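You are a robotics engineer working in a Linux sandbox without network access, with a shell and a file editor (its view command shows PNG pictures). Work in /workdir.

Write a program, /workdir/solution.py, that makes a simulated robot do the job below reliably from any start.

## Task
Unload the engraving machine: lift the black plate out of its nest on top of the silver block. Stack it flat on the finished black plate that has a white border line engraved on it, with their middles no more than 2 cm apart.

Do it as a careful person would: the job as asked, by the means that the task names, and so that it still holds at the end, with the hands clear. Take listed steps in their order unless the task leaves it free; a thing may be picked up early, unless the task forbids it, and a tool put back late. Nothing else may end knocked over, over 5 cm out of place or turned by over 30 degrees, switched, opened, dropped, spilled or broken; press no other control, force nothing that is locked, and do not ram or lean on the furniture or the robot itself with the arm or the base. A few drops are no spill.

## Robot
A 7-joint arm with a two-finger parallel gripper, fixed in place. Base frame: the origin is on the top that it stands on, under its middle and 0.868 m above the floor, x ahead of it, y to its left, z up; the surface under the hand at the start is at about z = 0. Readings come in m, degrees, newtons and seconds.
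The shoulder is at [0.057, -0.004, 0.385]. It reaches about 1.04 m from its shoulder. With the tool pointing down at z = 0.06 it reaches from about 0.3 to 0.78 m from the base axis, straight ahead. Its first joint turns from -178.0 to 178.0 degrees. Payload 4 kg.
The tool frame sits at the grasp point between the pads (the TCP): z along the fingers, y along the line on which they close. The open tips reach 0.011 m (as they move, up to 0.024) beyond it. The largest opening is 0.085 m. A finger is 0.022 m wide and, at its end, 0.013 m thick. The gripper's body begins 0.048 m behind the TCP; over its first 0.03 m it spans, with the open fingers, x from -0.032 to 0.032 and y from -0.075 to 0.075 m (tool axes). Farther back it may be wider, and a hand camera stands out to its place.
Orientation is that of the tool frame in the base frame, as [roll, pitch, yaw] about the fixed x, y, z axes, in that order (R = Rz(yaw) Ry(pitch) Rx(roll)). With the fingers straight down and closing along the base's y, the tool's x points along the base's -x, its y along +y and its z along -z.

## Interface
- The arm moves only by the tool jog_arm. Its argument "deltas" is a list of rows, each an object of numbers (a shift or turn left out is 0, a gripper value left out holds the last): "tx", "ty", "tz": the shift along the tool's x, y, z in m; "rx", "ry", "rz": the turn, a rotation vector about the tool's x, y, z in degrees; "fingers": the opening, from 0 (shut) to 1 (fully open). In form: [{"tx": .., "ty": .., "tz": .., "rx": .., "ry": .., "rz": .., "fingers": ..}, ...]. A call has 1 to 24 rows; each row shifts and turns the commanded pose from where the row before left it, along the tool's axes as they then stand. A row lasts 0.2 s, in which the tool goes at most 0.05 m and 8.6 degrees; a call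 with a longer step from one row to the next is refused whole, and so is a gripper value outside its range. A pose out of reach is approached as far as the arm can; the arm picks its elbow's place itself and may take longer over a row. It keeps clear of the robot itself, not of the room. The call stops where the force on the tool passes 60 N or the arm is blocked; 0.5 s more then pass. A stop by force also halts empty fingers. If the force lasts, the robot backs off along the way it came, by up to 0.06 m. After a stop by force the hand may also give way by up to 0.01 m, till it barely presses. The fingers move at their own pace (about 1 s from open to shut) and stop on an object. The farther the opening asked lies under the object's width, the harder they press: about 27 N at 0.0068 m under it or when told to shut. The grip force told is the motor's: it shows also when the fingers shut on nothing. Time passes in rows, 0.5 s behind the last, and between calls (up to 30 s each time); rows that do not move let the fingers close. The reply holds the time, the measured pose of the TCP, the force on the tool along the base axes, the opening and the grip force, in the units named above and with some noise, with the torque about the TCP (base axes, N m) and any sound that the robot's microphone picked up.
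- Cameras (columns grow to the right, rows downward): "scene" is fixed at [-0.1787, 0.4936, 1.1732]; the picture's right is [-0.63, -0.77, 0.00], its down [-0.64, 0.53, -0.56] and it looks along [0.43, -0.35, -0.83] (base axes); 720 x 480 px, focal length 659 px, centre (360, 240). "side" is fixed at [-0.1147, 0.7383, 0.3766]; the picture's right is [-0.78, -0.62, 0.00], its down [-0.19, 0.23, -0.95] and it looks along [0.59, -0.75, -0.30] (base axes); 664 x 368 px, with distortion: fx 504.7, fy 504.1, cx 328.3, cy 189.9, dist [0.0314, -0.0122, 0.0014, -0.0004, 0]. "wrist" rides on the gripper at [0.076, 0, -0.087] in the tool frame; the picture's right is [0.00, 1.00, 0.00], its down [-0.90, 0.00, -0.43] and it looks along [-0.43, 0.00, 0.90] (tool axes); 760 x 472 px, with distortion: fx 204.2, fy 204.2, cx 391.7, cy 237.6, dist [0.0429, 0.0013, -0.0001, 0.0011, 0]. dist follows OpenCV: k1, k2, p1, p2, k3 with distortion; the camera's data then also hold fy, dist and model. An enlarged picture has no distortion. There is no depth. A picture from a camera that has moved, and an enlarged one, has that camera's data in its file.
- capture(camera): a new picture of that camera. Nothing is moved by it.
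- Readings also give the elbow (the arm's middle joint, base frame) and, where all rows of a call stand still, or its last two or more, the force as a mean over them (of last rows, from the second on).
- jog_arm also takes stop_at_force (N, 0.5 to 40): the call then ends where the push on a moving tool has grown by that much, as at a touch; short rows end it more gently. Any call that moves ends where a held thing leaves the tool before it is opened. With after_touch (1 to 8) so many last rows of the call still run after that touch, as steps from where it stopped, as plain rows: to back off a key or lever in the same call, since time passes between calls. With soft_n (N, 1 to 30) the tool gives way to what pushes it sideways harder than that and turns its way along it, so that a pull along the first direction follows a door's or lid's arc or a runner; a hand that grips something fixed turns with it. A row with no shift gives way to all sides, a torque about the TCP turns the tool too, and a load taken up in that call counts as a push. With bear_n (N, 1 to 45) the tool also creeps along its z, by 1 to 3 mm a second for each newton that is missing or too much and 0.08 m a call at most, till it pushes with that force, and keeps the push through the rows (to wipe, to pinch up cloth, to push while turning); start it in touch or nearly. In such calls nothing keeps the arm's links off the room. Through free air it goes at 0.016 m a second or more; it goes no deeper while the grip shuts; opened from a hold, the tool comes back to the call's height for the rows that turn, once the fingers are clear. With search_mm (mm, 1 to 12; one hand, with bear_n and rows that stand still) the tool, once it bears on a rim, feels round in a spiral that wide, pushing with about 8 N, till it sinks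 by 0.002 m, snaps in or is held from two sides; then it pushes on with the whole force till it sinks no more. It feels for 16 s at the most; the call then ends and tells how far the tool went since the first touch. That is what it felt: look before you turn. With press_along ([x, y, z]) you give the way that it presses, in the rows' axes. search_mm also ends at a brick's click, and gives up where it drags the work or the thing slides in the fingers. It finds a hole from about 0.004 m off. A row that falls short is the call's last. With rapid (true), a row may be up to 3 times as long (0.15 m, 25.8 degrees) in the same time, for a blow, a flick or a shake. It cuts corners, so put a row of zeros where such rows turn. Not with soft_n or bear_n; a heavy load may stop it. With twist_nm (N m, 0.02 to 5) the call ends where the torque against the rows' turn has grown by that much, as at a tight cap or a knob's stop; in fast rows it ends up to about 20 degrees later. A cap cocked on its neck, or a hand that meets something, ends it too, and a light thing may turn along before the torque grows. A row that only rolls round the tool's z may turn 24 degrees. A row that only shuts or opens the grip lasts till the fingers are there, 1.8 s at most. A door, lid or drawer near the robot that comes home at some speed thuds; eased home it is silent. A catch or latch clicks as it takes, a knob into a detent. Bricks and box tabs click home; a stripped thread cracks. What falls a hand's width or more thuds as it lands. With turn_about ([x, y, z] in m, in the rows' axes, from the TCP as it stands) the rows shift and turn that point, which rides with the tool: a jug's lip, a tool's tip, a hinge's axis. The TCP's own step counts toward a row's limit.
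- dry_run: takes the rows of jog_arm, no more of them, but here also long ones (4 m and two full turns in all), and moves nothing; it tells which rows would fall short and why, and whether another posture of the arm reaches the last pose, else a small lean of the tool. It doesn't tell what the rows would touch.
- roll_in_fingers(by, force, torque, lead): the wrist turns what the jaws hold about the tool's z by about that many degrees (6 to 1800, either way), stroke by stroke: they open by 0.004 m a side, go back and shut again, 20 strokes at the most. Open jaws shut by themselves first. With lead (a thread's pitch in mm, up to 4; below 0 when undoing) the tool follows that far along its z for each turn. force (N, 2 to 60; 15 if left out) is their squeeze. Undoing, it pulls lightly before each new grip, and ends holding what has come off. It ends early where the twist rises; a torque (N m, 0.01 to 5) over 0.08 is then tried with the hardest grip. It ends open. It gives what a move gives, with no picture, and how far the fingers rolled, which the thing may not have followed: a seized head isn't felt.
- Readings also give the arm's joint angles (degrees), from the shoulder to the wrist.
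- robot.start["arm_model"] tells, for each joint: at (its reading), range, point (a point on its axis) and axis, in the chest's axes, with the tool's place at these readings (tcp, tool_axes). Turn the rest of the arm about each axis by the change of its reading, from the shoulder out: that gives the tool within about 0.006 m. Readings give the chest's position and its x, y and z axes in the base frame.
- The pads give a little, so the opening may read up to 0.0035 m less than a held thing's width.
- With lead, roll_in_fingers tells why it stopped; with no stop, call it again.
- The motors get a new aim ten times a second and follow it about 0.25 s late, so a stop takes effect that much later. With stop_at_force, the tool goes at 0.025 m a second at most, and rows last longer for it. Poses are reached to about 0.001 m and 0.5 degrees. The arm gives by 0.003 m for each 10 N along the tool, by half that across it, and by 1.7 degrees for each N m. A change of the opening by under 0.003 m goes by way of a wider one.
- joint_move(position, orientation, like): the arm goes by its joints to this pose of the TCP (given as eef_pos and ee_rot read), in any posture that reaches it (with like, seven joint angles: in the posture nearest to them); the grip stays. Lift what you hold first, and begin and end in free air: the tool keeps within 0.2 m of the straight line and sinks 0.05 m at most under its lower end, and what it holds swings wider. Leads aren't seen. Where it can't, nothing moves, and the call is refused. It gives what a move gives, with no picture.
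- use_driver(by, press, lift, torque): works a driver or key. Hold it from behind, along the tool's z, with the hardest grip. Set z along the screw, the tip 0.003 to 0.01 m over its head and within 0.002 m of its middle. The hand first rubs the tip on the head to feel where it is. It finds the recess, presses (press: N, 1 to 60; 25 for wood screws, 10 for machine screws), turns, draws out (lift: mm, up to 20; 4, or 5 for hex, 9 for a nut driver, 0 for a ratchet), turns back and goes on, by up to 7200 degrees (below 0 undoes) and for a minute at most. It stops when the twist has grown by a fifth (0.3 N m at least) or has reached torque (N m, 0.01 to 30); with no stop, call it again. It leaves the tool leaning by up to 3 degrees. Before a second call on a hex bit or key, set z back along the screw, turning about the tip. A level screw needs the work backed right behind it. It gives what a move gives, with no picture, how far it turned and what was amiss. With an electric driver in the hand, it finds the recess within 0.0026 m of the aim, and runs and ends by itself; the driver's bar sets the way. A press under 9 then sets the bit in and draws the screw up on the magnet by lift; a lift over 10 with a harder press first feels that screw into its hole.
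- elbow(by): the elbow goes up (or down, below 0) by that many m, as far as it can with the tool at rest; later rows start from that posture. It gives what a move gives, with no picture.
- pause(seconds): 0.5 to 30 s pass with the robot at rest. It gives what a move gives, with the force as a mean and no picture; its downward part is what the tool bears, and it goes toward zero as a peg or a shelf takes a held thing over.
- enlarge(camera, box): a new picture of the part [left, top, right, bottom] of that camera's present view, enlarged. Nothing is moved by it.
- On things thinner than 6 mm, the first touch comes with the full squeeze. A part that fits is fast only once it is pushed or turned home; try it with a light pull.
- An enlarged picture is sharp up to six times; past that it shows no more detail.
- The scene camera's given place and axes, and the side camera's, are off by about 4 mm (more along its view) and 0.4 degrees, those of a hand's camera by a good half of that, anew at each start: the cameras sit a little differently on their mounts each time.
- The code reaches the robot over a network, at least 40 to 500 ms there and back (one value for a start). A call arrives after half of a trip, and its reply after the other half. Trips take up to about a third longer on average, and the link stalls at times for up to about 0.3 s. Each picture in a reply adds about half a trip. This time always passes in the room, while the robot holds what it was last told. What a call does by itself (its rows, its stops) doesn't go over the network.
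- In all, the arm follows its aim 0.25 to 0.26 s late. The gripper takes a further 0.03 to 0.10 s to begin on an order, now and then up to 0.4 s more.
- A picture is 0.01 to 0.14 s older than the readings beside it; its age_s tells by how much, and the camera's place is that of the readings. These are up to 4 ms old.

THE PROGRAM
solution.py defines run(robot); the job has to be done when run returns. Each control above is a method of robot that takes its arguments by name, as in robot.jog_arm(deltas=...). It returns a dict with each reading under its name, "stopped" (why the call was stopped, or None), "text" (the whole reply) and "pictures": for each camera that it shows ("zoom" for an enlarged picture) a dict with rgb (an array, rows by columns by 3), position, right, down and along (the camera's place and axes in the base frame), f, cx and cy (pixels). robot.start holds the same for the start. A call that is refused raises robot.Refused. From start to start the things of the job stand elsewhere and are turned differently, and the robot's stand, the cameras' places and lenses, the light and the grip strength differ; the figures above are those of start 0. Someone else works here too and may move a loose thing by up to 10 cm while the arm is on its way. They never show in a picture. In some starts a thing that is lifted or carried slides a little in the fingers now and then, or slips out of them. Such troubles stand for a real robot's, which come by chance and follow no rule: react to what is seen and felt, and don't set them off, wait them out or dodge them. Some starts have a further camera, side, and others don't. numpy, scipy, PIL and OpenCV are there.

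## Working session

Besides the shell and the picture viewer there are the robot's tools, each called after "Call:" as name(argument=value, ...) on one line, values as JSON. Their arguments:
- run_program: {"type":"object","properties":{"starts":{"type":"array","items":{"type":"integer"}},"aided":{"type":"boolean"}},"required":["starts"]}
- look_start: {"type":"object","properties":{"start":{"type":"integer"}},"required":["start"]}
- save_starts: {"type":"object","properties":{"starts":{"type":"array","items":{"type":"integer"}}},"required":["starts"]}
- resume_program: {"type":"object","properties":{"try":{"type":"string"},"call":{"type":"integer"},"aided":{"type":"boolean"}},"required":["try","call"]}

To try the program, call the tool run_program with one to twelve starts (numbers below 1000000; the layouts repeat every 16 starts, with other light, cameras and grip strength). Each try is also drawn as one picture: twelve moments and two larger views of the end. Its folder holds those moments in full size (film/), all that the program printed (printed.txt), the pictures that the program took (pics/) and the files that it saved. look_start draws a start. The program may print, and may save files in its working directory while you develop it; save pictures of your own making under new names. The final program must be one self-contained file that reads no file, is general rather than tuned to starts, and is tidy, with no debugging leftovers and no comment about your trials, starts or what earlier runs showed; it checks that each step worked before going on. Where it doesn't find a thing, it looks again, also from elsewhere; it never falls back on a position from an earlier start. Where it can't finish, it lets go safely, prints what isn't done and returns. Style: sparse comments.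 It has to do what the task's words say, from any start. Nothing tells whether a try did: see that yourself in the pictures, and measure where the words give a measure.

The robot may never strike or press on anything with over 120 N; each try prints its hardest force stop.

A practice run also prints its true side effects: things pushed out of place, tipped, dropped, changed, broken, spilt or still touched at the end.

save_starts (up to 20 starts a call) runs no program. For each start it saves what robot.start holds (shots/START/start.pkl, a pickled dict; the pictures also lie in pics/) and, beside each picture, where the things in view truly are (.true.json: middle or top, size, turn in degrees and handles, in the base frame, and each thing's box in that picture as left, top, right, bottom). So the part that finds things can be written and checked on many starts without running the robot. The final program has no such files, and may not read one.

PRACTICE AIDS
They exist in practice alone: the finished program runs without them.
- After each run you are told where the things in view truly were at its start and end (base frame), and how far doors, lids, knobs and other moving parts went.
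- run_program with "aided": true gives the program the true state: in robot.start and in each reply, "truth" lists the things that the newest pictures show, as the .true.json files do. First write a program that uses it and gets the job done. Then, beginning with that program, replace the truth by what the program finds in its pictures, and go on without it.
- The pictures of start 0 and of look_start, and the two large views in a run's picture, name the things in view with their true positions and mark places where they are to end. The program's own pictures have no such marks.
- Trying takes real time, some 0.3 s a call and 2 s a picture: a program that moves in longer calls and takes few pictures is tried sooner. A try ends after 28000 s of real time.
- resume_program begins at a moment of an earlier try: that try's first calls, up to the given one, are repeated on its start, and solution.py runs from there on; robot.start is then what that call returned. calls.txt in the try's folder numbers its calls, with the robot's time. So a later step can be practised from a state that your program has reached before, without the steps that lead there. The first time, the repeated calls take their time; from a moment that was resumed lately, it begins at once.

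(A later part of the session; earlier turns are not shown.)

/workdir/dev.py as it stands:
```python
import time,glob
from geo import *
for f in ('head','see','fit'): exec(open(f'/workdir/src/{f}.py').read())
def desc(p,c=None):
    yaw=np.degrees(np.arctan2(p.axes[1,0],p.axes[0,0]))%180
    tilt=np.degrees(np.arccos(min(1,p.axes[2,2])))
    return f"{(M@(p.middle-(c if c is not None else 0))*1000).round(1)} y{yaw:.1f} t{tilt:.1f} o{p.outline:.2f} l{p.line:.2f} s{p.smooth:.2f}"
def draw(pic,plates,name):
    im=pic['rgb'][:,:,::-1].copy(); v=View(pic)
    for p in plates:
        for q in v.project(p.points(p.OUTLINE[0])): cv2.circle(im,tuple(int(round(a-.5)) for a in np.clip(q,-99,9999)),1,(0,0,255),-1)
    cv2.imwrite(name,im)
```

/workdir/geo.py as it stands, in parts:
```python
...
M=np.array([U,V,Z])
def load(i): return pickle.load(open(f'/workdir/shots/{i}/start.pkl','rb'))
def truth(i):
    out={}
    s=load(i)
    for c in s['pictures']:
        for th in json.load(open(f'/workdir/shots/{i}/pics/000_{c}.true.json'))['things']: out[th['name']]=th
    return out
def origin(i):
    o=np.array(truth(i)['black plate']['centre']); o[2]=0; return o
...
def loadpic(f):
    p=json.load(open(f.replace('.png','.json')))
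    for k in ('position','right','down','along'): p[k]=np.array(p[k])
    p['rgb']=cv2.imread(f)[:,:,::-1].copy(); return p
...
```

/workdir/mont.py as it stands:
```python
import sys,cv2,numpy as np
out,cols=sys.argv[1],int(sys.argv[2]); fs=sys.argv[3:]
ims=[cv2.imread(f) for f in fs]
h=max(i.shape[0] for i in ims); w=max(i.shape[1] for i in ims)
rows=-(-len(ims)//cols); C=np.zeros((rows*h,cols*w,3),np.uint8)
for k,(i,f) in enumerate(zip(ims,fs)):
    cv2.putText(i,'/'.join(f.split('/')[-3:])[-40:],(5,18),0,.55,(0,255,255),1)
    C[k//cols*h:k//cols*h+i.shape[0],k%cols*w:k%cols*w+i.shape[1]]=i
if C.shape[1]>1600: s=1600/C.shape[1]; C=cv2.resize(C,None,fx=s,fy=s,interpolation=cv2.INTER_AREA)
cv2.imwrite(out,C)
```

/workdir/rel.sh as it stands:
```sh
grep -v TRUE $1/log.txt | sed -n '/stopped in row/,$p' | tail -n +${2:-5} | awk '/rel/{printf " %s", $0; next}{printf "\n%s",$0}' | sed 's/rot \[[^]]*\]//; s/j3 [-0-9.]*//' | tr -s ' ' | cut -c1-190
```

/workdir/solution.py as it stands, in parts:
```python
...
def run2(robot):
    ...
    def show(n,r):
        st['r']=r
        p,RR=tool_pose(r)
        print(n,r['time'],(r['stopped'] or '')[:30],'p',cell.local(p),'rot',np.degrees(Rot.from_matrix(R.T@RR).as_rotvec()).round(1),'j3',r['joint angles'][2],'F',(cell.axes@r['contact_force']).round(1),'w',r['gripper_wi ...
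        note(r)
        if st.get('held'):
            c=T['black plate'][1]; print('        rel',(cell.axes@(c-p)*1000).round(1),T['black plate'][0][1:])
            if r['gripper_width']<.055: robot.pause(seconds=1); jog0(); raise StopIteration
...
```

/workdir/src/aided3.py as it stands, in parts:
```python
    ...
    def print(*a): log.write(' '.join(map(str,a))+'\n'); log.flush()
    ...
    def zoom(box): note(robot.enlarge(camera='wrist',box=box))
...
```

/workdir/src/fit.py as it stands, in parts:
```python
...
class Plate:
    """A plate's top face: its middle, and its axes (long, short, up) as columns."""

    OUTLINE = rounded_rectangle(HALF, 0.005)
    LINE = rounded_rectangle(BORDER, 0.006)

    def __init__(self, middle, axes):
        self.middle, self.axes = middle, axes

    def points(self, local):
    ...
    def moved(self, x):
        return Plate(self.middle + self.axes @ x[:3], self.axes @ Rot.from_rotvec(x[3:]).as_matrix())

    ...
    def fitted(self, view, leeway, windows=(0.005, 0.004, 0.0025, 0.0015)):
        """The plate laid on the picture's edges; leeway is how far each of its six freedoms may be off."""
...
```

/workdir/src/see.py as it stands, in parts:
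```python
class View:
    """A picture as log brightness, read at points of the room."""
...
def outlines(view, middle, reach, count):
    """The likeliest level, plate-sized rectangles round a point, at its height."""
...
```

```bash
cd /workdir; cat > thand.py <<'E'
from dev import *
for i in range(0,32,3):
    s=load(i); p=s['pictures']['wrist']; R=Rot.from_euler('xyz',s['ee_rot'],degrees=True).as_matrix()
    print(i,R.T@(p['position']-s['eef_pos']),R.T@p['along'],p['f'],p['cx'],p['cy'],p['rgb'].shape)
LEE=np.array([.02,.004,.02,.01,.4,.02])
for d in sorted(glob.glob('runs/007_start*')):
    i=int(d.split('start')[1]); zs=sorted(glob.glob(d+'/pics/*zoom.png'))
    out=[]
    for f in zs[1:5]:
        pic=loadpic(f); v=View(pic); t0=time.time()
        R=np.array([U*.7071+Z*.7071,np.cross(U*.7071-Z*.7071,U*.7071+Z*.7071),U*.7071-Z*.7071]).T
        tcp=pic['position']-R@[.076,0,-.087]
        p0=Plate(tcp+.004*U-.002*Z,M.T)
        L=[p0.moved(np.array([0,0,-dz,0,a,0])).fitted(v,LEE) for a,dz in ((0,0),(-.3,.005),(.3,.005))]
        p=max(L,key=lambda p:p.outline)
        out.append(f"{(M@(p.middle-tcp)*1000).round(1)} p{np.degrees(np.arcsin(p.axes[2,0])):.1f} o{p.outline:.2f}/{L[0].outline:.2f}")
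    print(i,' | '.join(out),f'{time.time()-t0:.2f}')
E
python thand.py
```

```text
0 [ 0.0757  0.0006 -0.0872] [-0.4294 -0.0012  0.9031] 204.2 391.7 237.6 (472, 760, 3)
3 [ 0.0759  0.0003 -0.0874] [-0.4294 -0.0001  0.9032] 204.2 391.7 237.6 (472, 760, 3)
6 [ 0.0754  0.0005 -0.0874] [-0.4303 -0.0003  0.9027] 204.2 391.7 237.6 (472, 760, 3)
9 [ 0.0763 -0.0005 -0.0873] [-0.4313 -0.0004  0.9022] 204.2 391.7 237.6 (472, 760, 3)
12 [ 0.0751  0.0002 -0.0872] [-0.4301 -0.0002  0.9028] 204.2 391.7 237.6 (472, 760, 3)
15 [ 0.0753  0.0002 -0.0872] [-0.4304  0.0004  0.9026] 204.2 391.7 237.6 (472, 760, 3)
18 [ 0.0762 -0.0003 -0.0872] [-0.4315 -0.0006  0.9021] 204.2 391.7 237.6 (472, 760, 3)
21 [ 0.0757 -0.0006 -0.0874] [-0.4296 -0.      0.9031] 204.2 391.7 237.6 (472, 760, 3)
24 [ 0.0752 -0.0002 -0.0875] [-0.4311  0.0006  0.9023] 204.2 391.7 237.6 (472, 760, 3)
27 [ 0.0754  0.0004 -0.0874] [-0.431  -0.0007  0.9023] 204.2 391.7 237.6 (472, 760, 3)
30 [ 0.0765  0.0002 -0.0874] [-0.4303 -0.0002  0.9027] 204.2 391.7 237.6 (472, 760, 3)
1 [ 3.7 -0.6 -2.4] p0.1 o0.64/0.64 | [ 3.4 -0.5 -2.2] p0.2 o0.59/0.59 | [ 3.4 -1.2 -3.3] p4.0 o0.58/0.58 | [ 3.7 -1.3 -4.8] p5.8 o0.60/0.60 0.25
10 [ 6.2 -0.2 -6.4] p0.2 o0.69/0.69 | [ 6.3 -0.2 -6.3] p0.1 o0.62/0.62 | [ 6.1  0.2 -6.4] p0.2 o0.67/0.67 | [ 5.9 -0.2 -6.5] p-0.2 o0.59/0.59 0.29
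11 [ 4.3 -2.9  0.7] p0.0 o0.72/0.72 | [  4.1  -1.8 -20. ] p0.1 o0.50/0.39 0.35
12 [ 5.1 -2.1 -0.4] p-0.1 o0.67/0.67 | [ 5.1 -2.1 -0.3] p0.2 o0.62/0.62 | [ 4.8 -2.1 -0.4] p0.7 o0.61/0.61 | [ 5.4 -1.5 -0.8] p0.2 o0.61/0.61 0.26
13 [ 4.6 -0.7 -1.9] p-0.1 o0.62/0.62 | [ 3.9 -0.4 -1.7] p0.3 o0.60/0.57 | [ 4.5 -0.  -2. ] p0.0 o0.56/0.56 | [ 5.  -0.3 -2. ] p-0.1 o0.64/0.64 0.16
14 [ 2.5 -0.1 -1. ] p-0.1 o0.54/0.54 | [ 2.4 -0.2 -1.1] p-0.0 o0.51/0.50 | [ 1.9 -0.3 -3.4] p5.8 o0.54/0.53 | [ 2.5 -0.6 -7.2] p9.5 o0.64/0.64 0.26
15 [ 4.4 -0.6 -2.2] p0.3 o0.64/0.64 | [ 4.3 -0.7 -2.2] p0.2 o0.61/0.60 | [ 4.1 -0.8 -2.4] p0.5 o0.60/0.60 | [ 4.  -0.9 -2.7] p-0.5 o0.62/0.62 0.22
4 [ 6.7  2.  -6.9] p0.6 o0.56/0.56 | [ 5.5  2.2 -6.3] p2.0 o0.55/0.55 | [ 6.6  1.9 -7.2] p1.0 o0.61/0.61 | [ 7.1  1.2 -7.5] p0.3 o0.62/0.62 0.25
6 [ 5.5  3.1 -1.7] p0.4 o0.56/0.56 | [ 4.9  3.3 -1.3] p1.0 o0.58/0.58 | [ 5.5  3.2 -1.9] p0.2 o0.61/0.61 | [ 5.2  3.1 -2. ] p-0.3 o0.66/0.66 0.28
7 [ 4.3  2.6 -2.5] p0.2 o0.69/0.68 | [ 4.2  2.7 -2.2] p0.3 o0.57/0.57 | [ 2.7  2.4 -1.7] p2.1 o0.59/0.59 | [ 4.8  2.2 -4. ] p4.0 o0.62/0.62 0.24
```

```bash
cd /workdir; python mont.py /tmp/m.png 2 runs/005_start1/film/{08_46s,11_58s}.png runs/006_start1/film/1[01]*; grep -h "TRUE black" runs/005_start1/printed.txt runs/005_start1/log.txt 2>/dev/null | tail -3; sh rel.sh runs/006_start1 2 | cut -c1-170; grep -h "0.018\]\|-0.33" runs/007_start{7,12,6}/log.txt | grep jog | cut -c1-120
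```

```text
   TRUE black plate [0.0014 0.0014 0.063 ] -135.0 0
   TRUE black plate [0.0014 0.     0.093 ] -135.0 0
   TRUE black plate [-0.111  -0.0841 -0.039 ] 133.0 32

pause 42.1 p [0.0008 0.0008 0.0803] F [ 0.6 -0.1 1.1] w 0.0343 0.2 
jog [0. 0. 0.008] 43.1 p [0.0008 0.0007 0.0879] F [-0.2 0.2 0.4] w 0.0343 0.1 
jog [0. 0. 0.] 44.5 p [0.0013 0.0001 0.0877] F [-0.4 -0.5 -0.1] w 0.0851 0.1 
jog [-0.0073 -0.0001 -0.0284] 47.1 p [-0.0069 0.0007 0.0594] F [ 0.1 0.3 -0.6] w 0.0851 0.0 
jog [ 0.0009 -0.0007 -0.0031] 48.3 p [-0.0046 -0.0005 0.0558] F [-0.8 0.1 -0.7] w 0.0851 0.1 
jog [-0.0014 0.0005 0.0005] 49.4 p [-0.0073 0.0006 0.0568] F [-0.3 1.3 0.7] w 0.0851 0.1 
jog [0. 0. 0.] 51.5 p [-0.0073 0.0002 0.0568] F [-0.4 -2.3 0.6] w 0.0603 29.5 
pause 52.6 p [-0.0073 0.0002 0.0568] F [-1.5 -2.6 1.3] w 0.0603 29.3 
jog [0. 0. 0.01] 54.4 p [-0.0071 0.0011 0.067 ] F [-0.2 -0.9 -0.7] w 0.0603 29.3 rel [ 7.8 -0.4 -4. ] (-135.0, 0)
jog [0. 0. 0.03] 55.9 p [-0.0066 -0.0005 0.0974] F [-0.4 0.1 -1. ] w 0.0603 28.8 rel [ 7.3 -0.2 -4.4] (-135.0, 0)
jm3 57.4 p [-0.065 -0.0081 0.1008] F [-1.3 1.1 -0.1] w 0.0497 0.0 rel [-51.7 -20.9 -84.8] (-115.0, 42)
jm7 58.3 the held thing left the tool; p [-0.0774 -0.0066 0.0992] F [-2. 2.5 -0.3] w 0.0001 24.4 rel [-187.1 -141.8 -327.2] (-61.0, 93)
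jog [0.    0.    0.018] 39.5  p [-0.004  -0.0001  0.076 ] rot [ 0.1  0.  -0.1] j3 80.8 F [ 0.1 -0.8 -1.5] w 0.06 20.5 
jog [-0.336   0.0001  0.    ] 42.8  p [-0.3408  0.0016  0.0755] rot [-0.   0.  -0.1] j3 81.8 F [-0.3  0.7 -0.3] w 0.06 2
jog [0.    0.    0.018] 43.0  p [-0.004  -0.0003  0.0766] rot [-0.1  0.  -0.1] j3 75.5 F [ 0.2  0.4 -1.1] w 0.0597 20.6 
jog [-0.336   0.0003 -0.0006] 46.5  p [-0.341   0.0013  0.0764] rot [-0.2  0.2 -0.1] j3 79.5 F [ 0.1  0.  -0.1] w 0.0597
jog [0.    0.    0.018] 39.0  p [-0.0051  0.0007  0.0773] rot [-0.   0.2  0. ] j3 76.3 F [ 0.7 -0.3 -1.3] w 0.0602 26.0 
jog [-0.3349 -0.0007 -0.0013] 42.3  p [-0.3375 -0.0011  0.0737] rot [-0.   0.3  0. ] j3 79.4 F [ 0.4 -0.4 -1.2] w 0.0602
```

View /tmp/m.png

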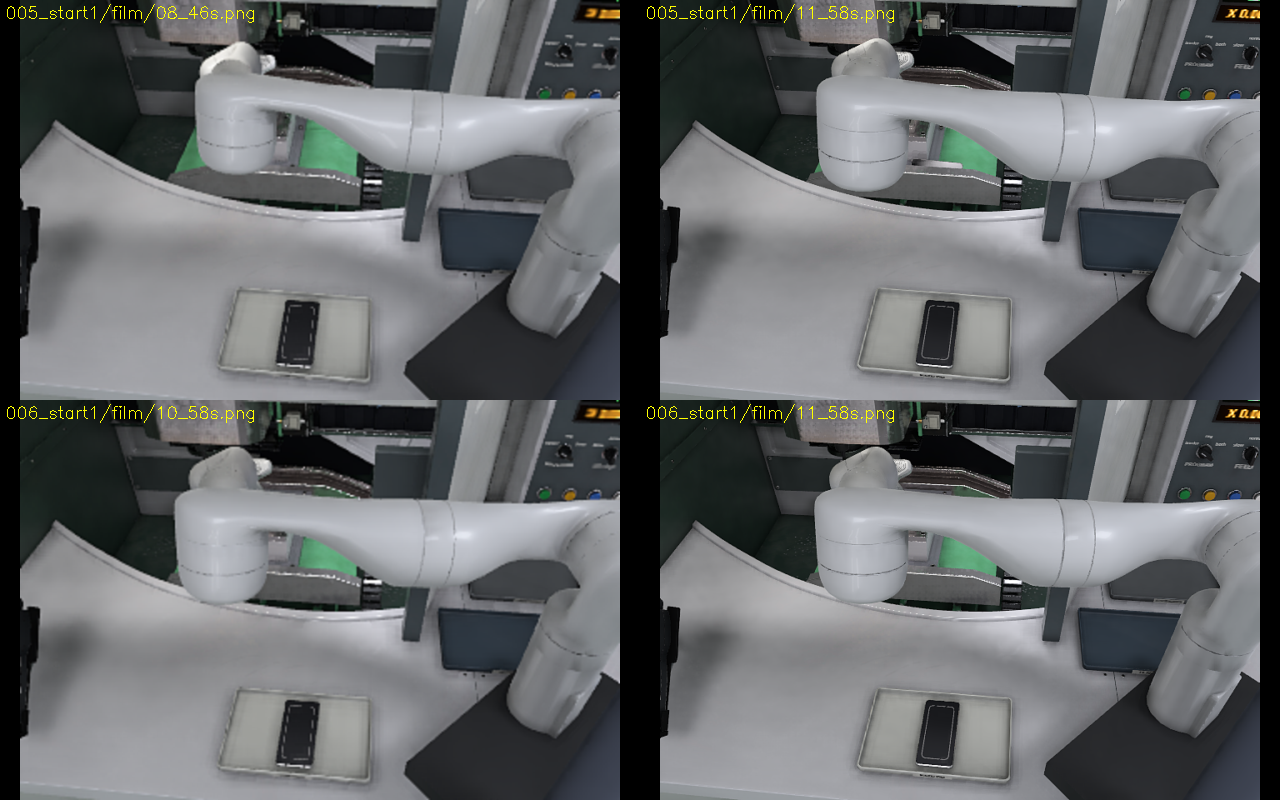

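Call:
save_starts(starts=[32,33,34,35,36,37,38,39,40,41,42,43,44,45,46,47,48,49,50,51])

```text
shots/32: start.pkl, pics/000_scene.true.json, pics/000_wrist.true.json, pics/000_side.true.json
shots/33: start.pkl, pics/000_scene.true.json, pics/000_wrist.true.json, pics/000_side.true.json
shots/34: start.pkl, pics/000_scene.true.json, pics/000_wrist.true.json, pics/000_side.true.json
shots/35: start.pkl, pics/000_scene.true.json, pics/000_wrist.true.json, pics/000_side.true.json
shots/36: start.pkl, pics/000_scene.true.json, pics/000_wrist.true.json, pics/000_side.true.json
shots/37: start.pkl, pics/000_scene.true.json, pics/000_wrist.true.json, pics/000_side.true.json
shots/38: start.pkl, pics/000_scene.true.json, pics/000_wrist.true.json, pics/000_side.true.json
shots/39: start.pkl, pics/000_scene.true.json, pics/000_wrist.true.json, pics/000_side.true.json
shots/40: start.pkl, pics/000_scene.true.json, pics/000_wrist.true.json, pics/000_side.true.json
shots/41: start.pkl, pics/000_scene.true.json, pics/000_wrist.true.json, pics/000_side.true.json
shots/42: start.pkl, pics/000_scene.true.json, pics/000_wrist.true.json, pics/000_side.true.json
shots/43: start.pkl, pics/000_scene.true.json, pics/000_wrist.true.json, pics/000_side.true.json
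shots/44: start.pkl, pics/000_scene.true.json, pics/000_wrist.true.json, pics/000_side.true.json
shots/45: start.pkl, pics/000_scene.true.json, pics/000_wrist.true.json, pics/000_side.true.json
shots/46: start.pkl, pics/000_scene.true.json, pics/000_wrist.true.json, pics/000_side.true.json
shots/47: start.pkl, pics/000_scene.true.json, pics/000_wrist.true.json, pics/000_side.true.json
shots/48: start.pkl, pics/000_scene.true.json, pics/000_wrist.true.json, pics/000_side.true.json
shots/49: start.pkl, pics/000_scene.true.json, pics/000_wrist.true.json, pics/000_side.true.json
shots/50: start.pkl, pics/000_scene.true.json, pics/000_wrist.true.json, pics/000_side.true.json
shots/51: start.pkl, pics/000_scene.true.json, pics/000_wrist.true.json, pics/000_side.true.json
```

Call:
save_starts(starts=[52,53,54,55,56,57,58,59,60,61,62,63,64,65,66,67,68,69,70,71])

```text
shots/52: start.pkl, pics/000_scene.true.json, pics/000_wrist.true.json, pics/000_side.true.json
shots/53: start.pkl, pics/000_scene.true.json, pics/000_wrist.true.json, pics/000_side.true.json
shots/54: start.pkl, pics/000_scene.true.json, pics/000_wrist.true.json, pics/000_side.true.json
shots/55: start.pkl, pics/000_scene.true.json, pics/000_wrist.true.json, pics/000_side.true.json
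shots/56: start.pkl, pics/000_scene.true.json, pics/000_wrist.true.json, pics/000_side.true.json
shots/57: start.pkl, pics/000_scene.true.json, pics/000_wrist.true.json, pics/000_side.true.json
shots/58: start.pkl, pics/000_scene.true.json, pics/000_wrist.true.json, pics/000_side.true.json
shots/59: start.pkl, pics/000_scene.true.json, pics/000_wrist.true.json, pics/000_side.true.json
shots/60: start.pkl, pics/000_scene.true.json, pics/000_wrist.true.json, pics/000_side.true.json
shots/61: start.pkl, pics/000_scene.true.json, pics/000_wrist.true.json, pics/000_side.true.json
shots/62: start.pkl, pics/000_scene.true.json, pics/000_wrist.true.json, pics/000_side.true.json
shots/63: start.pkl, pics/000_scene.true.json, pics/000_wrist.true.json, pics/000_side.true.json
shots/64: start.pkl, pics/000_scene.true.json, pics/000_wrist.true.json, pics/000_side.true.json
shots/65: start.pkl, pics/000_scene.true.json, pics/000_wrist.true.json, pics/000_side.true.json
shots/66: start.pkl, pics/000_scene.true.json, pics/000_wrist.true.json, pics/000_side.true.json
shots/67: start.pkl, pics/000_scene.true.json, pics/000_wrist.true.json, pics/000_side.true.json
shots/68: start.pkl, pics/000_scene.true.json, pics/000_wrist.true.json, pics/000_side.true.json
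shots/69: start.pkl, pics/000_scene.true.json, pics/000_wrist.true.json, pics/000_side.true.json
shots/70: start.pkl, pics/000_scene.true.json, pics/000_wrist.true.json, pics/000_side.true.json
shots/71: start.pkl, pics/000_scene.true.json, pics/000_wrist.true.json, pics/000_side.true.json
```

Call:
save_starts(starts=[72,73,74,75,76,77,78,79,80,81,82,83,84,85,86,87,88,89,90,91])

```text
shots/72: start.pkl, pics/000_scene.true.json, pics/000_wrist.true.json, pics/000_side.true.json
shots/73: start.pkl, pics/000_scene.true.json, pics/000_wrist.true.json, pics/000_side.true.json
shots/74: start.pkl, pics/000_scene.true.json, pics/000_wrist.true.json, pics/000_side.true.json
shots/75: start.pkl, pics/000_scene.true.json, pics/000_wrist.true.json, pics/000_side.true.json
shots/76: start.pkl, pics/000_scene.true.json, pics/000_wrist.true.json, pics/000_side.true.json
shots/77: start.pkl, pics/000_scene.true.json, pics/000_wrist.true.json, pics/000_side.true.json
shots/78: start.pkl, pics/000_scene.true.json, pics/000_wrist.true.json, pics/000_side.true.json
shots/79: start.pkl, pics/000_scene.true.json, pics/000_wrist.true.json, pics/000_side.true.json
shots/80: start.pkl, pics/000_scene.true.json, pics/000_wrist.true.json, pics/000_side.true.json
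shots/81: start.pkl, pics/000_scene.true.json, pics/000_wrist.true.json, pics/000_side.true.json
shots/82: start.pkl, pics/000_scene.true.json, pics/000_wrist.true.json, pics/000_side.true.json
shots/83: start.pkl, pics/000_scene.true.json, pics/000_wrist.true.json, pics/000_side.true.json
shots/84: start.pkl, pics/000_scene.true.json, pics/000_wrist.true.json, pics/000_side.true.json
shots/85: start.pkl, pics/000_scene.true.json, pics/000_wrist.true.json, pics/000_side.true.json
shots/86: start.pkl, pics/000_scene.true.json, pics/000_wrist.true.json, pics/000_side.true.json
shots/87: start.pkl, pics/000_scene.true.json, pics/000_wrist.true.json, pics/000_side.true.json
shots/88: start.pkl, pics/000_scene.true.json, pics/000_wrist.true.json, pics/000_side.true.json
shots/89: start.pkl, pics/000_scene.true.json, pics/000_wrist.true.json, pics/000_side.true.json
shots/90: start.pkl, pics/000_scene.true.json, pics/000_wrist.true.json, pics/000_side.true.json
shots/91: start.pkl, pics/000_scene.true.json, pics/000_wrist.true.json, pics/000_side.true.json
```

```bash
cd /workdir; cat > tsee2.py <<'E'
from dev import *
LEE=np.array([.05,.05,.01,.03,.03,.3])
for i in map(int,sys.argv[1:]):
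    s=load(i); t=truth(i); o=origin(i); out=f'{i:3d} {len(s["pictures"])} tcp{(M@(np.array(s["eef_pos"])-o)).round(2)} cam{(M@(s["pictures"]["scene"]["position"]-o)).round(1)}'
    c=np.array(t['black plate']['centre']); c[2]=.056
    for cam in ('scene','wrist','side'):
        if cam not in s['pictures']: continue
        v=View(s['pictures'][cam]); L=outlines(v,np.array([.7,0,.056]),.4,8)
        k=[j for j,l in enumerate(L) if np.linalg.norm((l.middle-c)[:2])<.04]
        if cam=='scene' or k: out+=f' | {cam} '+(f'#{k[0]} '+desc(L[k[0]].fitted(v,LEE),c) if k else '--')
        if k: break
    print(out,flush=True)
E
python tsee2.py $(seq 0 45) > /tmp/a.txt & python tsee2.py $(seq 46 91) > /tmp/b.txt; wait; cat /tmp/a.txt /tmp/b.txt | tr -s ' '
```

```text
 0 3 tcp[-0.09 -0.53 0.28] cam[-1. -0.4 1.2] | scene #2 [ 12.2 -12.7 -3.9] y134.3 t0.7 o0.85 l0.00 s1.00
 1 3 tcp[-0.54 -0. 0.33] cam[-1. -0.2 0.7] | scene #0 [-1.1 0.9 -8.2] y135.3 t1.3 o0.95 l0.00 s1.00
 2 3 tcp[-0.09 -0.53 0.28] cam[-1.1 -0.2 0.6] | scene #0 [31.1 1.6 -2.4] y135.6 t0.8 o0.98 l0.00 s1.00
 3 3 tcp[-0.56 -0. 0.26] cam[-1. -0.3 0.8] | scene #0 [ 2. 3.5 -6.3] y135.2 t0.7 o0.95 l0.00 s1.00
 4 3 tcp[-0.52 -0.06 0.29] cam[-0.7 0.3 0.8] | scene #0 [ 3.9 2.3 -12.1] y135.2 t1.3 o0.98 l0.00 s1.00
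 5 3 tcp[-0.41 -0.21 0.24] cam[-0.9 -0. 0.9] | scene #0 [ 15.8 -10.2 -10.4] y134.6 t0.4 o0.96 l0.00 s1.00
 6 3 tcp[-0.51 -0.07 0.26] cam[-1. 0.2 0.6] | scene #0 [12.5 -9.9 -5.9] y134.8 t0.3 o0.99 l0.00 s1.00
 7 3 tcp[-0.43 -0.18 0.29] cam[-1.3 0.3 0.8] | scene #0 [ 9.9 -8.6 -10. ] y134.9 t1.6 o0.96 l0.00 s1.00
 8 3 tcp[-0.4 -0.34 0.26] cam[-1. -0.2 0.7] | scene #0 [11.1 -4.3 -7.2] y135.2 t1.1 o0.99 l0.00 s1.00
 9 3 tcp[-0.15 -0.49 0.32] cam[-1. -0.3 0.7] | scene #0 [ 7.3 -3. -5.3] y135.4 t1.0 o0.97 l0.00 s1.00
 10 3 tcp[-0.5 -0.07 0.28] cam[-0.9 -0.2 0.9] | scene #0 [ 5.8 -7.2 -4.4] y135.4 t1.4 o0.64 l0.00 s0.90
 11 3 tcp[-0.66 -0.01 0.24] cam[-1. -0.1 0.6] | scene #0 [ 17.6 -8.1 -12.8] y134.8 t1.6 o0.96 l0.00 s1.00
 12 3 tcp[-0.6 -0.06 0.32] cam[-0.7 0.3 0.8] | scene #0 [19.3 -0.6 -9. ] y135.3 t1.3 o0.94 l0.00 s1.00
 13 3 tcp[-0.5 -0.07 0.28] cam[-1. 0.6 0.9] | scene #0 [ 6.6 3.9 -4.1] y135.3 t0.9 o0.99 l0.00 s1.00
 14 3 tcp[-0.48 -0.02 0.28] cam[-0.7 0.4 0.7] | scene #0 [12.7 -8.3 -9.5] y135.0 t1.0 o0.98 l0.00 s1.00
 15 3 tcp[-0.5 -0.07 0.28] cam[-0.8 0.1 0.8] | scene #0 [14.2 -1.5 -9.9] y134.6 t0.5 o1.00 l0.00 s1.00
 16 3 tcp[-0.21 -0.48 0.28] cam[-1. -0.1 0.7] | scene #0 [35.2 9.3 -5.6] y135.8 t0.2 o0.98 l0.00 s1.00
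 17 3 tcp[-0.5 -0.07 0.28] cam[-0.8 0.4 0.6] | scene #0 [19.1 8.1 -6.2] y135.8 t0.8 o0.97 l0.00 s1.00
 18 3 tcp[-0.09 -0.53 0.28] cam[-0.9 -0.2 0.8] | scene #2 [ 13.5 -3.2 -11.1] y135.0 t0.7 o0.99 l0.00 s1.00
 19 3 tcp[-0.5 -0.07 0.28] cam[ 0.4 -0.3 0.7] | scene #0 [ 0.4 12.9 -1.3] y135.0 t1.4 o0.90 l0.00 s1.00
 20 3 tcp[-0.54 -0.06 0.33] cam[-0.9 -0.2 0.8] | scene #0 [ 7.6 0.6 -9.2] y134.9 t1.8 o0.90 l0.00 s1.00
 21 3 tcp[-0.5 -0.07 0.28] cam[-1.1 -0.4 1.1] | scene #0 [ 6.5 5.9 -3.7] y134.9 t0.8 o0.91 l0.00 s1.00
 22 3 tcp[-0.61 -0.12 0.33] cam[-0.7 0.3 0.8] | scene #0 [ 4.6 3.4 -12.2] y135.0 t1.5 o1.00 l0.00 s1.00
 23 3 tcp[-0.27 -0.43 0.28] cam[-1.3 -0. 0.9] | scene #0 [ 13.1 -4.6 -10.7] y135.2 t1.3 o0.91 l0.00 s1.00
 24 3 tcp[-0.61 -0.28 0.25] cam[-0.9 0.2 0.6] | scene #0 [15.8 0.1 -8.2] y134.8 t0.4 o0.99 l0.00 s1.00
 25 3 tcp[-0.46 -0.11 0.31] cam[-0.8 0.2 0.8] | scene #0 [ 11.2 5.8 -12.9] y135.4 t1.3 o0.99 l0.00 s1.00
 26 3 tcp[-0.5 -0.07 0.28] cam[-0.8 0.1 0.9] | scene #0 [22.3 -3.9 -9.8] y135.1 t0.1 o0.99 l0.00 s1.00
 27 3 tcp[-0.5 -0.07 0.28] cam[-0.9 0.2 0.7] | scene #0 [ 23.7 -4.4 -11.4] y134.6 t0.7 o1.00 l0.00 s1.00
 28 3 tcp[-0.48 -0.02 0.28] cam[-1.1 -0.2 1.1] | scene #0 [ 5.1 8.7 -1.6] y138.3 t1.2 o0.62 l0.00 s0.94
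 29 3 tcp[-0.5 -0.07 0.28] cam[-0.7 0.4 0.7] | scene #0 [ 7.8 -8.5 -9. ] y134.9 t1.2 o0.92 l0.00 s1.00
 30 3 tcp[-0.48 -0.02 0.28] cam[-1.2 -0.3 1.1] | scene #0 [-6.2 -1.3 -0.9] y134.9 t1.8 o0.83 l0.00 s1.00
 31 3 tcp[-0.52 -0.13 0.31] cam[ 0.4 -0.2 0.7] | scene #1 [-8.4 5.6 -4.5] y134.1 t0.8 o0.79 l0.00 s1.00
 32 3 tcp[-0.42 -0.16 0.27] cam[-1.1 -0.2 1.1] | scene #1 [ 12. -5.2 -11.7] y135.5 t2.6 o0.78 l0.00 s1.00
 33 3 tcp[-0.5 -0.07 0.28] cam[-0.8 0. 0.9] | scene #0 [ 16.9 -5.5 -11.8] y134.8 t0.1 o1.00 l0.00 s1.00
 34 3 tcp[-0.09 -0.53 0.28] cam[-1.4 -0.3 0.8] | scene #1 [20.9 12. -4.8] y135.9 t0.7 o0.98 l0.00 s1.00
 35 3 tcp[-0.66 -0.03 0.31] cam[-1. -0.1 0.7] | scene #0 [ 10.7 5.5 -10.8] y135.8 t1.2 o0.99 l0.00 s1.00
 36 3 tcp[-0.5 -0.07 0.28] cam[-0.9 -0.2 0.9] | scene #0 [ 7.6 4.2 -8.3] y134.8 t0.7 o0.96 l0.00 s1.00
 37 3 tcp[-0.61 -0.03 0.33] cam[-1.1 -0.4 0.7] | scene #0 [14.6 -2.5 -1.7] y135.9 t1.1 o0.98 l0.00 s1.00
 38 3 tcp[-0.53 -0.15 0.27] cam[-1. -0.1 0.7] | scene #0 [ 21.6 4.3 -10.6] y135.3 t1.0 o0.99 l0.00 s1.00
 39 3 tcp[-0.27 -0.43 0.28] cam[-1. 0.3 0.6] | scene #0 [15.8 -4.1 -8.5] y134.5 t0.8 o0.98 l0.00 s1.00
 40 3 tcp[-0.44 -0.17 0.3 ] cam[-0.8 -0.4 0.8] | scene #1 [ -6.5 -15.4 -5.2] y142.6 t1.5 o0.53 l0.01 s1.00
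 41 3 tcp[-0.43 -0.06 0.27] cam[-1.1 -0.3 0.6] | scene #1 [ 5.9 -1.9 -4.1] y135.5 t1.3 o0.99 l0.00 s1.00
 42 3 tcp[-0.5 -0.07 0.28] cam[-0.8 0.3 0.8] | scene #0 [ 8.5 -5.5 -9.3] y134.6 t1.0 o1.00 l0.00 s1.00
 43 3 tcp[-0.5 -0.07 0.28] cam[-0.8 0.3 0.7] | scene #0 [ 5.2 -1.3 -14. ] y134.8 t1.3 o0.98 l0.00 s1.00
 44 3 tcp[-0.48 -0.02 0.28] cam[-0.7 0.2 0.8] | scene #0 [ 6.7 0.5 -8. ] y134.9 t0.7 o0.99 l0.00 s1.00
 45 3 tcp[-0.5 -0.12 0.25] cam[-0.7 0.4 0.7] | scene #0 [14.6 -6.5 -6.2] y135.2 t0.7 o1.00 l0.00 s1.00
 46 3 tcp[-0.42 -0.02 0.25] cam[-0.9 0.2 0.8] | scene #0 [12. -7.7 -4.6] y135.5 t0.3 o0.99 l0.00 s1.00
 47 3 tcp[-0.55 -0.02 0.33] cam[-0.7 0.4 0.7] | scene #0 [13.7 -0.7 -9.9] y135.2 t1.2 o0.99 l0.00 s1.00
 48 3 tcp[-0.43 -0.25 0.3 ] cam[-0.8 0.1 0.8] | scene #0 [ 7.2 -3.1 -9.4] y135.5 t0.3 o0.98 l0.00 s1.00
 49 3 tcp[-0.5 -0.07 0.28] cam[-1.2 0.1 1. ] | scene #0 [ 18. 2.1 -11.6] y134.3 t1.2 o0.85 l0.00 s1.00
 50 3 tcp[-0.09 -0.53 0.28] cam[-1.1 -0.1 0.6] | scene #0 [23.4 2.9 -5.2] y135.3 t0.5 o0.97 l0.00 s1.00
 51 3 tcp[-0.5 -0.07 0.28] cam[-0.9 0.1 0.8] | scene #0 [ 22.3 -0. -15.3] y134.4 t0.5 o1.00 l0.00 s1.00
 52 3 tcp[-0.5 -0.07 0.28] cam[-1. 0. 0.7] | scene #0 [ 8.9 -0.9 -15. ] y134.9 t0.5 o1.00 l0.00 s1.00
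 53 3 tcp[-0.5 -0.07 0.28] cam[-0.7 0.5 0.7] | scene #0 [ 5. -5.3 -5.9] y134.7 t0.6 o0.99 l0.00 s1.00
 54 3 tcp[-0.5 -0.12 0.28] cam[-0.9 0.2 0.7] | scene #0 [ 9.4 -2.4 -6.7] y135.1 t0.6 o0.99 l0.00 s1.00
 55 3 tcp[-0.41 -0.31 0.31] cam[-0.9 -0.4 0.9] | scene #0 [ 0.5 -4.7 -7.2] y135.1 t1.3 o0.93 l0.00 s1.00
 56 3 tcp[-0.23 -0.46 0.28] cam[-0.9 -0.2 0.8] | scene #0 [10.4 -0. -2.4] y134.8 t0.5 o0.92 l0.00 s1.00
 57 3 tcp[-0.27 -0.43 0.28] cam[-0.9 -0.3 0.8] | scene #0 [ 0. 2.9 -10.9] y135.9 t1.5 o0.91 l0.00 s1.00
 58 3 tcp[-0.43 -0.08 0.29] cam[-1.3 0.1 0.9] | scene #0 [ -1.1 -7.3 -11.3] y134.7 t1.0 o0.99 l0.00 s1.00
 59 3 tcp[-0.5 -0.07 0.28] cam[-0.9 -0. 0.8] | scene #0 [ 10.3 -2.6 -15.6] y134.8 t0.5 o0.99 l0.00 s1.00
 60 3 tcp[-0.48 -0.02 0.28] cam[ 0.4 -0.4 0.6] | scene #0 [-8.9 7.7 -5.3] y135.4 t1.1 o0.93 l0.00 s1.00
 61 3 tcp[-0.41 -0.2 0.27] cam[-0.8 0.2 0.8] | scene #0 [ 9.4 -3.3 -15.7] y135.1 t1.4 o0.98 l0.00 s1.00
 62 3 tcp[-0.6 0.03 0.25] cam[-0.9 -0.2 0.9] | scene #0 [14.5 2.7 -8. ] y135.5 t0.6 o0.99 l0.00 s1.00
 63 3 tcp[-0.5 -0.07 0.28] cam[-0.9 -0.2 0.8] | scene #0 [15.9 6.7 -8.3] y135.5 t1.0 o0.90 l0.00 s1.00
 64 3 tcp[-0.43 -0.07 0.34] cam[-1. -0.3 0.6] | scene #0 [ 7.1 12.5 -4.6] y134.9 t1.0 o0.97 l0.00 s1.00
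 65 3 tcp[-0.48 -0.01 0.24] cam[-1. -0.2 0.7] | scene #0 [ 6. 3.6 -8.1] y135.6 t0.8 o0.99 l0.00 s1.00
 66 3 tcp[-0.43 -0.25 0.33] cam[-1.3 0. 0.8] | scene #0 [ 6. 8.9 -12.5] y135.6 t1.1 o0.97 l0.00 s1.00
 67 3 tcp[-0.5 -0.07 0.28] cam[-0.9 0.1 0.8] | scene #0 [ 14.4 8.4 -16.8] y135.1 t0.7 o0.99 l0.00 s1.00
 68 3 tcp[-0.5 -0.07 0.28] cam[-0.9 0.1 0.7] | scene #0 [ 1.4 -0.9 -19.9] y135.1 t1.6 o0.97 l0.00 s1.00
 69 3 tcp[-0.5 -0.08 0.25] cam[-0.9 -0.3 0.9] | scene #0 [ 5.8 3.3 -3.2] y134.7 t0.5 o0.92 l0.00 s1.00
 70 3 tcp[-0.5 -0.12 0.28] cam[-0.6 0.5 0.7] | scene #0 [ 7.8 -9.7 -13.7] y134.0 t1.5 o0.94 l0.00 s1.00
 71 3 tcp[-0.53 -0.11 0.29] cam[-0.7 0.5 0.6] | scene #0 [15.5 4.3 -5.6] y135.7 t1.0 o0.79 l0.00 s1.00
 72 3 tcp[-0.25 -0.44 0.34] cam[-0.9 -0.4 0.8] | scene #1 [-0.8 4. -5.5] y135.6 t0.9 o0.98 l0.00 s1.00
 73 3 tcp[-0.23 -0.48 0.31] cam[-0.9 0. 0.8] | scene #0 [ 12.3 4.1 -17.6] y134.7 t0.6 o0.99 l0.00 s1.00
 74 3 tcp[-0.43 -0.2 0.32] cam[-0.9 -0.2 0.8] | scene #0 [16.1 -1.4 -7.6] y135.1 t0.4 o0.97 l0.00 s1.00
 75 3 tcp[-0.5 -0.07 0.28] cam[-0.8 0.3 0.8] | scene #0 [ 8.4 -1. -6.8] y135.3 t0.6 o0.99 l0.00 s1.00
 76 3 tcp[-0.52 0.04 0.29] cam[-1. -0.2 0.7] | scene #0 [ 7.2 -0.7 -5.2] y136.1 t0.9 o0.98 l0.00 s1.00
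 77 3 tcp[-0.54 -0.1 0.31] cam[-1.1 -0. 0.6] | scene #0 [ 10.5 5.3 -10. ] y135.2 t0.9 o0.97 l0.00 s1.00
 78 3 tcp[-0.48 -0.02 0.28] cam[-0.9 -0.2 0.8] | scene #0 [-4. 1.3 -4.9] y134.6 t0.7 o0.89 l0.00 s1.00
 79 3 tcp[-0.54 -0.05 0.25] cam[ 0.4 -0.4 0.6] | scene #0 [ 1. 9.2 -9. ] y134.9 t1.3 o0.92 l0.00 s1.00
 80 3 tcp[-0.09 -0.53 0.28] cam[-0.9 -0. 0.8] | scene #1 [15.5 2.8 -9.6] y134.6 t0.3 o0.93 l0.00 s1.00
 81 3 tcp[-0.5 -0.07 0.28] cam[-1.3 0.1 0.8] | scene #0 [ 33.6 9.8 -10.7] y135.5 t0.9 o0.98 l0.00 s1.00
 82 3 tcp[-0.09 -0.53 0.28] cam[-1. -0. 0.7] | scene #0 [ 17.8 -4.6 -12.7] y134.7 t1.0 o0.98 l0.00 s1.00
 83 3 tcp[-0.5 -0.07 0.28] cam[-0.9 0.1 0.9] | scene #0 [ 10. -2.5 -18.8] y135.2 t1.0 o0.99 l0.00 s1.00
 84 3 tcp[-0.54 -0. 0.3 ] cam[-0.9 -0.1 0.8] | scene #0 [ 19.2 4.9 -12.1] y135.4 t0.9 o0.95 l0.00 s1.00
 85 3 tcp[-0.5 -0.07 0.28] cam[-0.9 0.2 0.8] | scene #0 [10.9 -0.6 -8.3] y134.8 t0.3 o0.99 l0.00 s1.00
 86 3 tcp[-0.42 -0.07 0.34] cam[-0.8 0.1 0.8] | scene #0 [ 8.9 -6.2 -5.2] y135.1 t0.3 o0.99 l0.00 s1.00
 87 3 tcp[-0.42 -0.2 0.29] cam[-0.8 0.4 0.7] | scene #0 [24.7 0.4 -7.1] y135.4 t0.6 o0.98 l0.00 s1.00
 88 3 tcp[-0.23 -0.46 0.28] cam[-1. -0.4 0.7] | scene #0 [ 8. 0.6 -4.1] y134.9 t0.9 o0.92 l0.00 s1.00
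 89 3 tcp[-0.56 -0.1 0.3 ] cam[-1. -0.4 0.6] | scene #0 [-8.5 -2. 6.5] y133.7 t1.7 o0.85 l0.00 s1.00
 90 3 tcp[-0.7 -0.02 0.26] cam[-0.8 0.4 0.7] | scene #0 [-6. 7.2 -8.5] y135.3 t1.2 o0.95 l0.00 s1.00
 91 3 tcp[-0.52 -0.08 0.28] cam[-0.6 0.5 0.6] | scene #0 [ 2.1 -9.3 -8.5] y134.8 t1.0 o0.93 l0.00 s1.00
```

```bash
cd /workdir; cat > src/head.py <<'E'
"""Lifts the blank plate out of the engraving machine's nest and stacks it on the finished plate."""

import cv2
import numpy as np
from scipy.optimize import least_squares, minimize
from scipy.spatial.transform import Rotation as Rot, Slerp

UP = np.array([0.0, 0.0, 1.0])

# A plate: half sizes of its black face and of the engraved line, its width and its thickness.
FACE = np.array([0.0588, 0.0288])
BORDER = np.array([0.0485, 0.021])
WIDTH, THICKNESS = 0.06, 0.007

# Heights at which the faces are looked for; the true ones are then measured.
NEST_HEIGHT, TRAY_HEIGHT = 0.056, 0.011

# The tool leans forward to pass under the door. Its fingers then end this far below the TCP.
LEAN = np.radians(45)
NARROW_TIPS, GRIPPING_TIPS = 0.024, 0.0215


class Mishap(Exception):
    """A step went wrong and can be tried again."""


class DeadEnd(Exception):
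    """The job cannot be finished."""


def tool_pose(reply):
    return np.array(reply['eef_pos']), Rot.from_euler('xyz', reply['ee_rot'], degrees=True).as_matrix()


def turned(rotvec):
    return Rot.from_rotvec(rotvec).as_matrix()


def leaning(axes):
    """The tool's axes for gripping across something with these axes (forward, left, up)."""
    s, c = np.sin(LEAN), np.cos(LEAN)
    return axes @ np.array([[c, 0, s], [0, -1, 0], [s, 0, -c]]) @ np.eye(3)


def apart(a, b):
    return np.linalg.norm((a - b)[:2])
E
python - <<'E'
import numpy as np
exec(open('/workdir/src/arm.py').read()); a=leaning(0.3,np.radians(45))
exec(open('/workdir/src/head.py').read()); print(np.abs(a-leaning(turned(.3*UP))).max())
E
sed -i 's/ @ np.eye(3)$//' src/head.py
cat > src/see.py <<'E'


class View:
    """A picture as log brightness, with its camera."""

    def __init__(self, picture):
        self.position = np.array(picture['position'])
        self.axes = np.array([picture['right'], picture['down'], picture['along']])
        self.focal = np.array([picture['f'], picture.get('fy', picture['f'])])
        self.middle = np.array([picture['cx'], picture['cy']])
        self.dist = picture.get('dist', np.zeros(5))
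        self.size = np.array(picture['rgb'].shape[1::-1])
        self.light = cv2.GaussianBlur(np.log(picture['rgb'].mean(2, dtype=np.float32) + 20), (0, 0), 0.7)

    def project(self, points):
        k1, k2, p1, p2, k3 = self.dist
        local = (points - self.position) @ self.axes.T
        xy = local[..., :2] / np.maximum(local[..., 2:], 1e-4)
        r2 = np.minimum((xy ** 2).sum(-1, keepdims=True), 6)
        scale = 1 + r2 * (k1 + r2 * (k2 + r2 * k3)) + 2 * (xy @ [p2, p1])[..., None]
        return (xy * scale + r2 * [p2, p1]) * self.focal + self.middle

    def read(self, pixels):
        where = np.clip(pixels - 0.5, -10, 5000).astype(np.float32)
        return cv2.remap(self.light, where, None, cv2.INTER_LINEAR, borderValue=np.nan)

    def box_round(self, points):
        pixels = self.project(points)
        low, high = pixels.min(0), pixels.max(0)
        size = self.size * np.clip(1.4 * ((high - low) / self.size).max(), 0.2, 0.9)
        corner = np.clip((low + high - size) / 2, 0, self.size - size)
        return [int(x) for x in (*corner, *(corner + size))]

    def rectangles(self, around, reach, count):
        """The likeliest level, plate-sized rectangles with a smooth inside, at the height of a point."""
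        step, grain = 0.002, 0.03
        n = int((reach + FACE[0]) / step)
        grid = around + step * np.stack(np.meshgrid(np.arange(-n, n + 1), np.arange(-n, n + 1), 0), -1)[:, :, 0]
        flat = cv2.GaussianBlur(self.read(self.project(grid)), (0, 0), 0.7)
        gx, gy = (np.nan_to_num(cv2.Sobel(flat, -1, *order, scale=1 / 8)) for order in ((1, 0), (0, 1)))
        energy = gx ** 2 + gy ** 2 + grain ** 2
        busy = np.where(np.isnan(flat), 1, 1 - grain ** 2 / energy).astype(np.float32)
        a, b = np.round(FACE / step).astype(int)
        best, yaws = np.full(flat.shape, -1, np.float32), np.zeros(flat.shape)
        canvas = (int(2.83 * n),) * 2
        for yaw in np.arange(0, 180, 4.0):
            turn = cv2.getRotationMatrix2D((n, n), yaw, 1) + [0, 0, canvas[0] // 2 - n]
            c, s = turn[0, :2]
            sides = []
            for slope, length, shift, axis in (c * gx + s * gy, (1, 2 * b - 4), a, 1), (c * gy - s * gx, (2 * a - 4, 1), b, 0):
                edge = cv2.warpAffine((slope * np.abs(slope) / energy).astype(np.float32), turn, canvas)
                for sign in 1, -1:
                    # Glare can make the face brighter than its ground, so a fall counts half as much as a rise.
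                    rise = cv2.dilate(np.maximum(sign * edge, -0.5 * sign * edge), np.ones((1, 3) if axis else (3, 1)))
                    sides.append(np.roll(cv2.blur(rise, length), -sign * shift, axis))
            inside = cv2.blur(cv2.warpAffine(busy, turn, canvas, borderValue=1), (2 * a - 15, 2 * b - 15))
            score = np.mean(np.sqrt(np.maximum(sides, 0)), 0) ** 2 - 0.7 * inside
            score = cv2.warpAffine(score, turn, flat.shape, flags=cv2.WARP_INVERSE_MAP)
            yaws[score > best] = np.radians(yaw)
            best = np.maximum(best, score)
        peaks = np.argwhere((best == cv2.dilate(best, np.ones((15, 15)))) & (best > 0.2))
        peaks = sorted(map(tuple, peaks), key=lambda k: -best[k])[:count]
        return [Plate(grid[k], turned(yaws[k] * UP)) for k in peaks]


def rounded_rectangle(half, radius):
    """Points round it, and their outward normals."""
    a, b = half - radius
    quarter = [(s, b, np.pi / 2) for s in np.linspace(0.002, a, 14)] + [(a, s, 0) for s in np.linspace(0.002, b, 9)]
    x, y, angle = np.array(quarter + [(a, b, np.pi / 4)]).T
    normals = np.c_[np.cos(angle), np.sin(angle), 0 * x]
    points = np.c_[x, y, 0 * x] + radius * normals
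    mirrors = [(1, 1, 0), (-1, 1, 0), (-1, -1, 0), (1, -1, 0)]
    return np.vstack([points * m for m in mirrors]), np.vstack([normals * m for m in mirrors])


class Plate:
    """A plate's top face: its middle, and its axes (long, short, up) as columns."""

    OUTLINE = rounded_rectangle(FACE, 0.005)
    LINE = rounded_rectangle(BORDER, 0.006)

    def __init__(self, middle, axes):
        self.middle, self.axes = middle, axes
        self.outline_seen = self.line_seen = self.smooth = 0.0

    def points(self, local):
        return self.middle + local @ self.axes.T

    def moved(self, by):
        return Plate(self.points(by[:3]), self.axes @ turned(by[3:]))

    def tilt(self):
        return np.degrees(np.arccos(min(self.axes[2, 2], 1)))

    def facing(self, forward):
        """Its axes, with the long one on the side of this direction and a slight tilt taken as none."""
        axes = self.axes if self.axes[:, 0] @ forward > 0 else self.axes * [-1, -1, 1]
        return axes if self.tilt() > 3 else turned(np.arctan2(axes[1, 0], axes[0, 0]) * UP)

    def is_blank(self):
        return self.outline_seen > 0.6 and self.line_seen < 0.15 and self.smooth > 0.9

    def is_finished(self):
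        return self.outline_seen > 0.4 and self.line_seen > 0.45

    def edges(self, view, inside, outside):
        """Where the brightness first steps on the way out across the outline, in pixels from it."""
        points, normals = self.OUTLINE
        at = view.project(self.points(points))
        along = view.project(self.points(points + 1e-3 * np.cross(UP, normals))) - at
        along /= np.linalg.norm(along, axis=1, keepdims=True) + 1e-9
        across = along[:, ::-1] * [1, -1]
        scale = ((view.project(self.points(points + 1e-3 * normals)) - at) * across).sum(1, keepdims=True) / 1e-3
        across, scale = across * np.sign(scale), np.abs(scale)
        t = np.arange(-40, 40.1, 0.5)
        line = at[:, None] + t[:, None] * across[:, None]
        profile = np.mean([view.read(line + s * along[:, None]) for s in (-1.5, 0, 1.5)], 0)
        step = np.nan_to_num(np.abs(np.roll(profile, -2, 1) - np.roll(profile, 2, 1)))
        before, after = np.roll(step, 1, 1), np.roll(step, -1, 1)
        window = (t > -np.clip(inside * scale, 2, 38)) & (t < np.clip(outside * scale, 2, 38))
        strongest = (step * window).max(1, keepdims=True)
        peaks = window & (step >= before) & (step > after) & (step > np.maximum(0.05, 0.2 * strongest))
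        first = np.arange(len(at)), peaks.argmax(1)
        offset = t[first[1]] + 0.25 * (after - before)[first] / np.maximum((2 * step - before - after)[first], 1e-6)
        return at, across, np.where(peaks.any(1), offset, np.nan), scale[:, 0]

    def fitted(self, view, leeway):
        """The plate laid on the picture's edges; leeway tells how far its shifts and turns may be off."""
        by = np.zeros(6)
        for window in 0.005, 0.005, 0.004, 0.0025, 0.0015:
            at, across, offset, scale = self.moved(by).edges(view, window, window)
            seen = np.isfinite(offset)
            soft = np.maximum(0.7, 0.25 * window * scale[seen])

            def misfit(x):
                miss = ((view.project(self.moved(x).points(self.OUTLINE[0])) - at) * across).sum(1)[seen] - offset[seen]
                return np.r_[np.sign(miss) * soft * np.sqrt(np.log1p((miss / soft) ** 2)), 1.5 * x / leeway]

            by = least_squares(misfit, by, x_scale=leeway, max_nfev=15).x
        plate = self.moved(by)
        plate.judge(view)
        return plate

    def judge(self, view):
        """Notes the shares of the outline and of the engraved line that show, and of the face that is smooth."""
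        _, _, offset, scale = self.edges(view, 0.005, 0.002)
        self.outline_seen = np.mean(np.abs(np.nan_to_num(offset, nan=99)) < np.maximum(0.8, 0.0005 * scale))
        points, normals = self.LINE
        crossings = points[:, None] + np.linspace(-0.0035, 0.0035, 15)[:, None] * normals[:, None]
        profile = view.read(view.project(self.points(crossings)))
        self.line_seen = np.mean(profile[:, 4:11].max(1) - profile[:, [0, -1]].max(1) > 0.06)
        grid = np.stack(np.meshgrid(np.linspace(-0.042, 0.042, 43), np.linspace(-0.016, 0.016, 17), 0), -1)[:, :, 0]
        face = view.read(view.project(self.points(grid)))
        self.smooth = np.mean(np.abs(cv2.Laplacian(face, -1))[1:-1, 1:-1] < 0.15)


class Eyes:
    LYING = np.array([0.05, 0.05, 0.012, 0.1, 0.1, 0.3])
    GRIPPED = np.array([0.02, 0.004, 0.02, 0.02, 0.4, 0.03])

    def __init__(self, robot):
        self.robot = robot
        self.fixed = [camera for camera in ('scene', 'side') if camera in robot.start['pictures']]

    def view(self, camera):
        return View(self.robot.capture(camera=camera)['pictures'][camera])

    def close_up(self, camera, view, plate):
        box = view.box_round(plate.points(Plate.OUTLINE[0]))
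        return View(self.robot.enlarge(camera=camera, box=box)['pictures']['zoom'])

    def find(self, wanted, cameras, around, reach):
        """The first wanted plate that one of these cameras shows near a point, or None."""
        for camera in cameras:
            view = self.view(camera)
            for guess in view.rectangles(around, reach, 5):
                plate = guess.fitted(self.close_up(camera, view, guess), self.LYING)
                if wanted(plate):
                    return plate
        return None

    def gripped(self, guess):
        """The plate between the fingers, which may have sunk or swung there, or None. Only its far half shows."""
        view = self.close_up('wrist', self.view('wrist'), guess)
        starts = [(0, 0), (0.005, -0.3), (0.005, 0.3), (0.018, 0)]
        fits = [guess.moved(np.array([0, 0, -sunk, 0, swung, 0])).fitted(view, self.GRIPPED) for sunk, swung in starts]
        best = max(fits, key=lambda plate: plate.outline_seen)
        return best if best.outline_seen > 0.42 else None
E
cat > src/plan.py <<'E'


class Arm:
    """The arm's kinematics, for many postures at once."""

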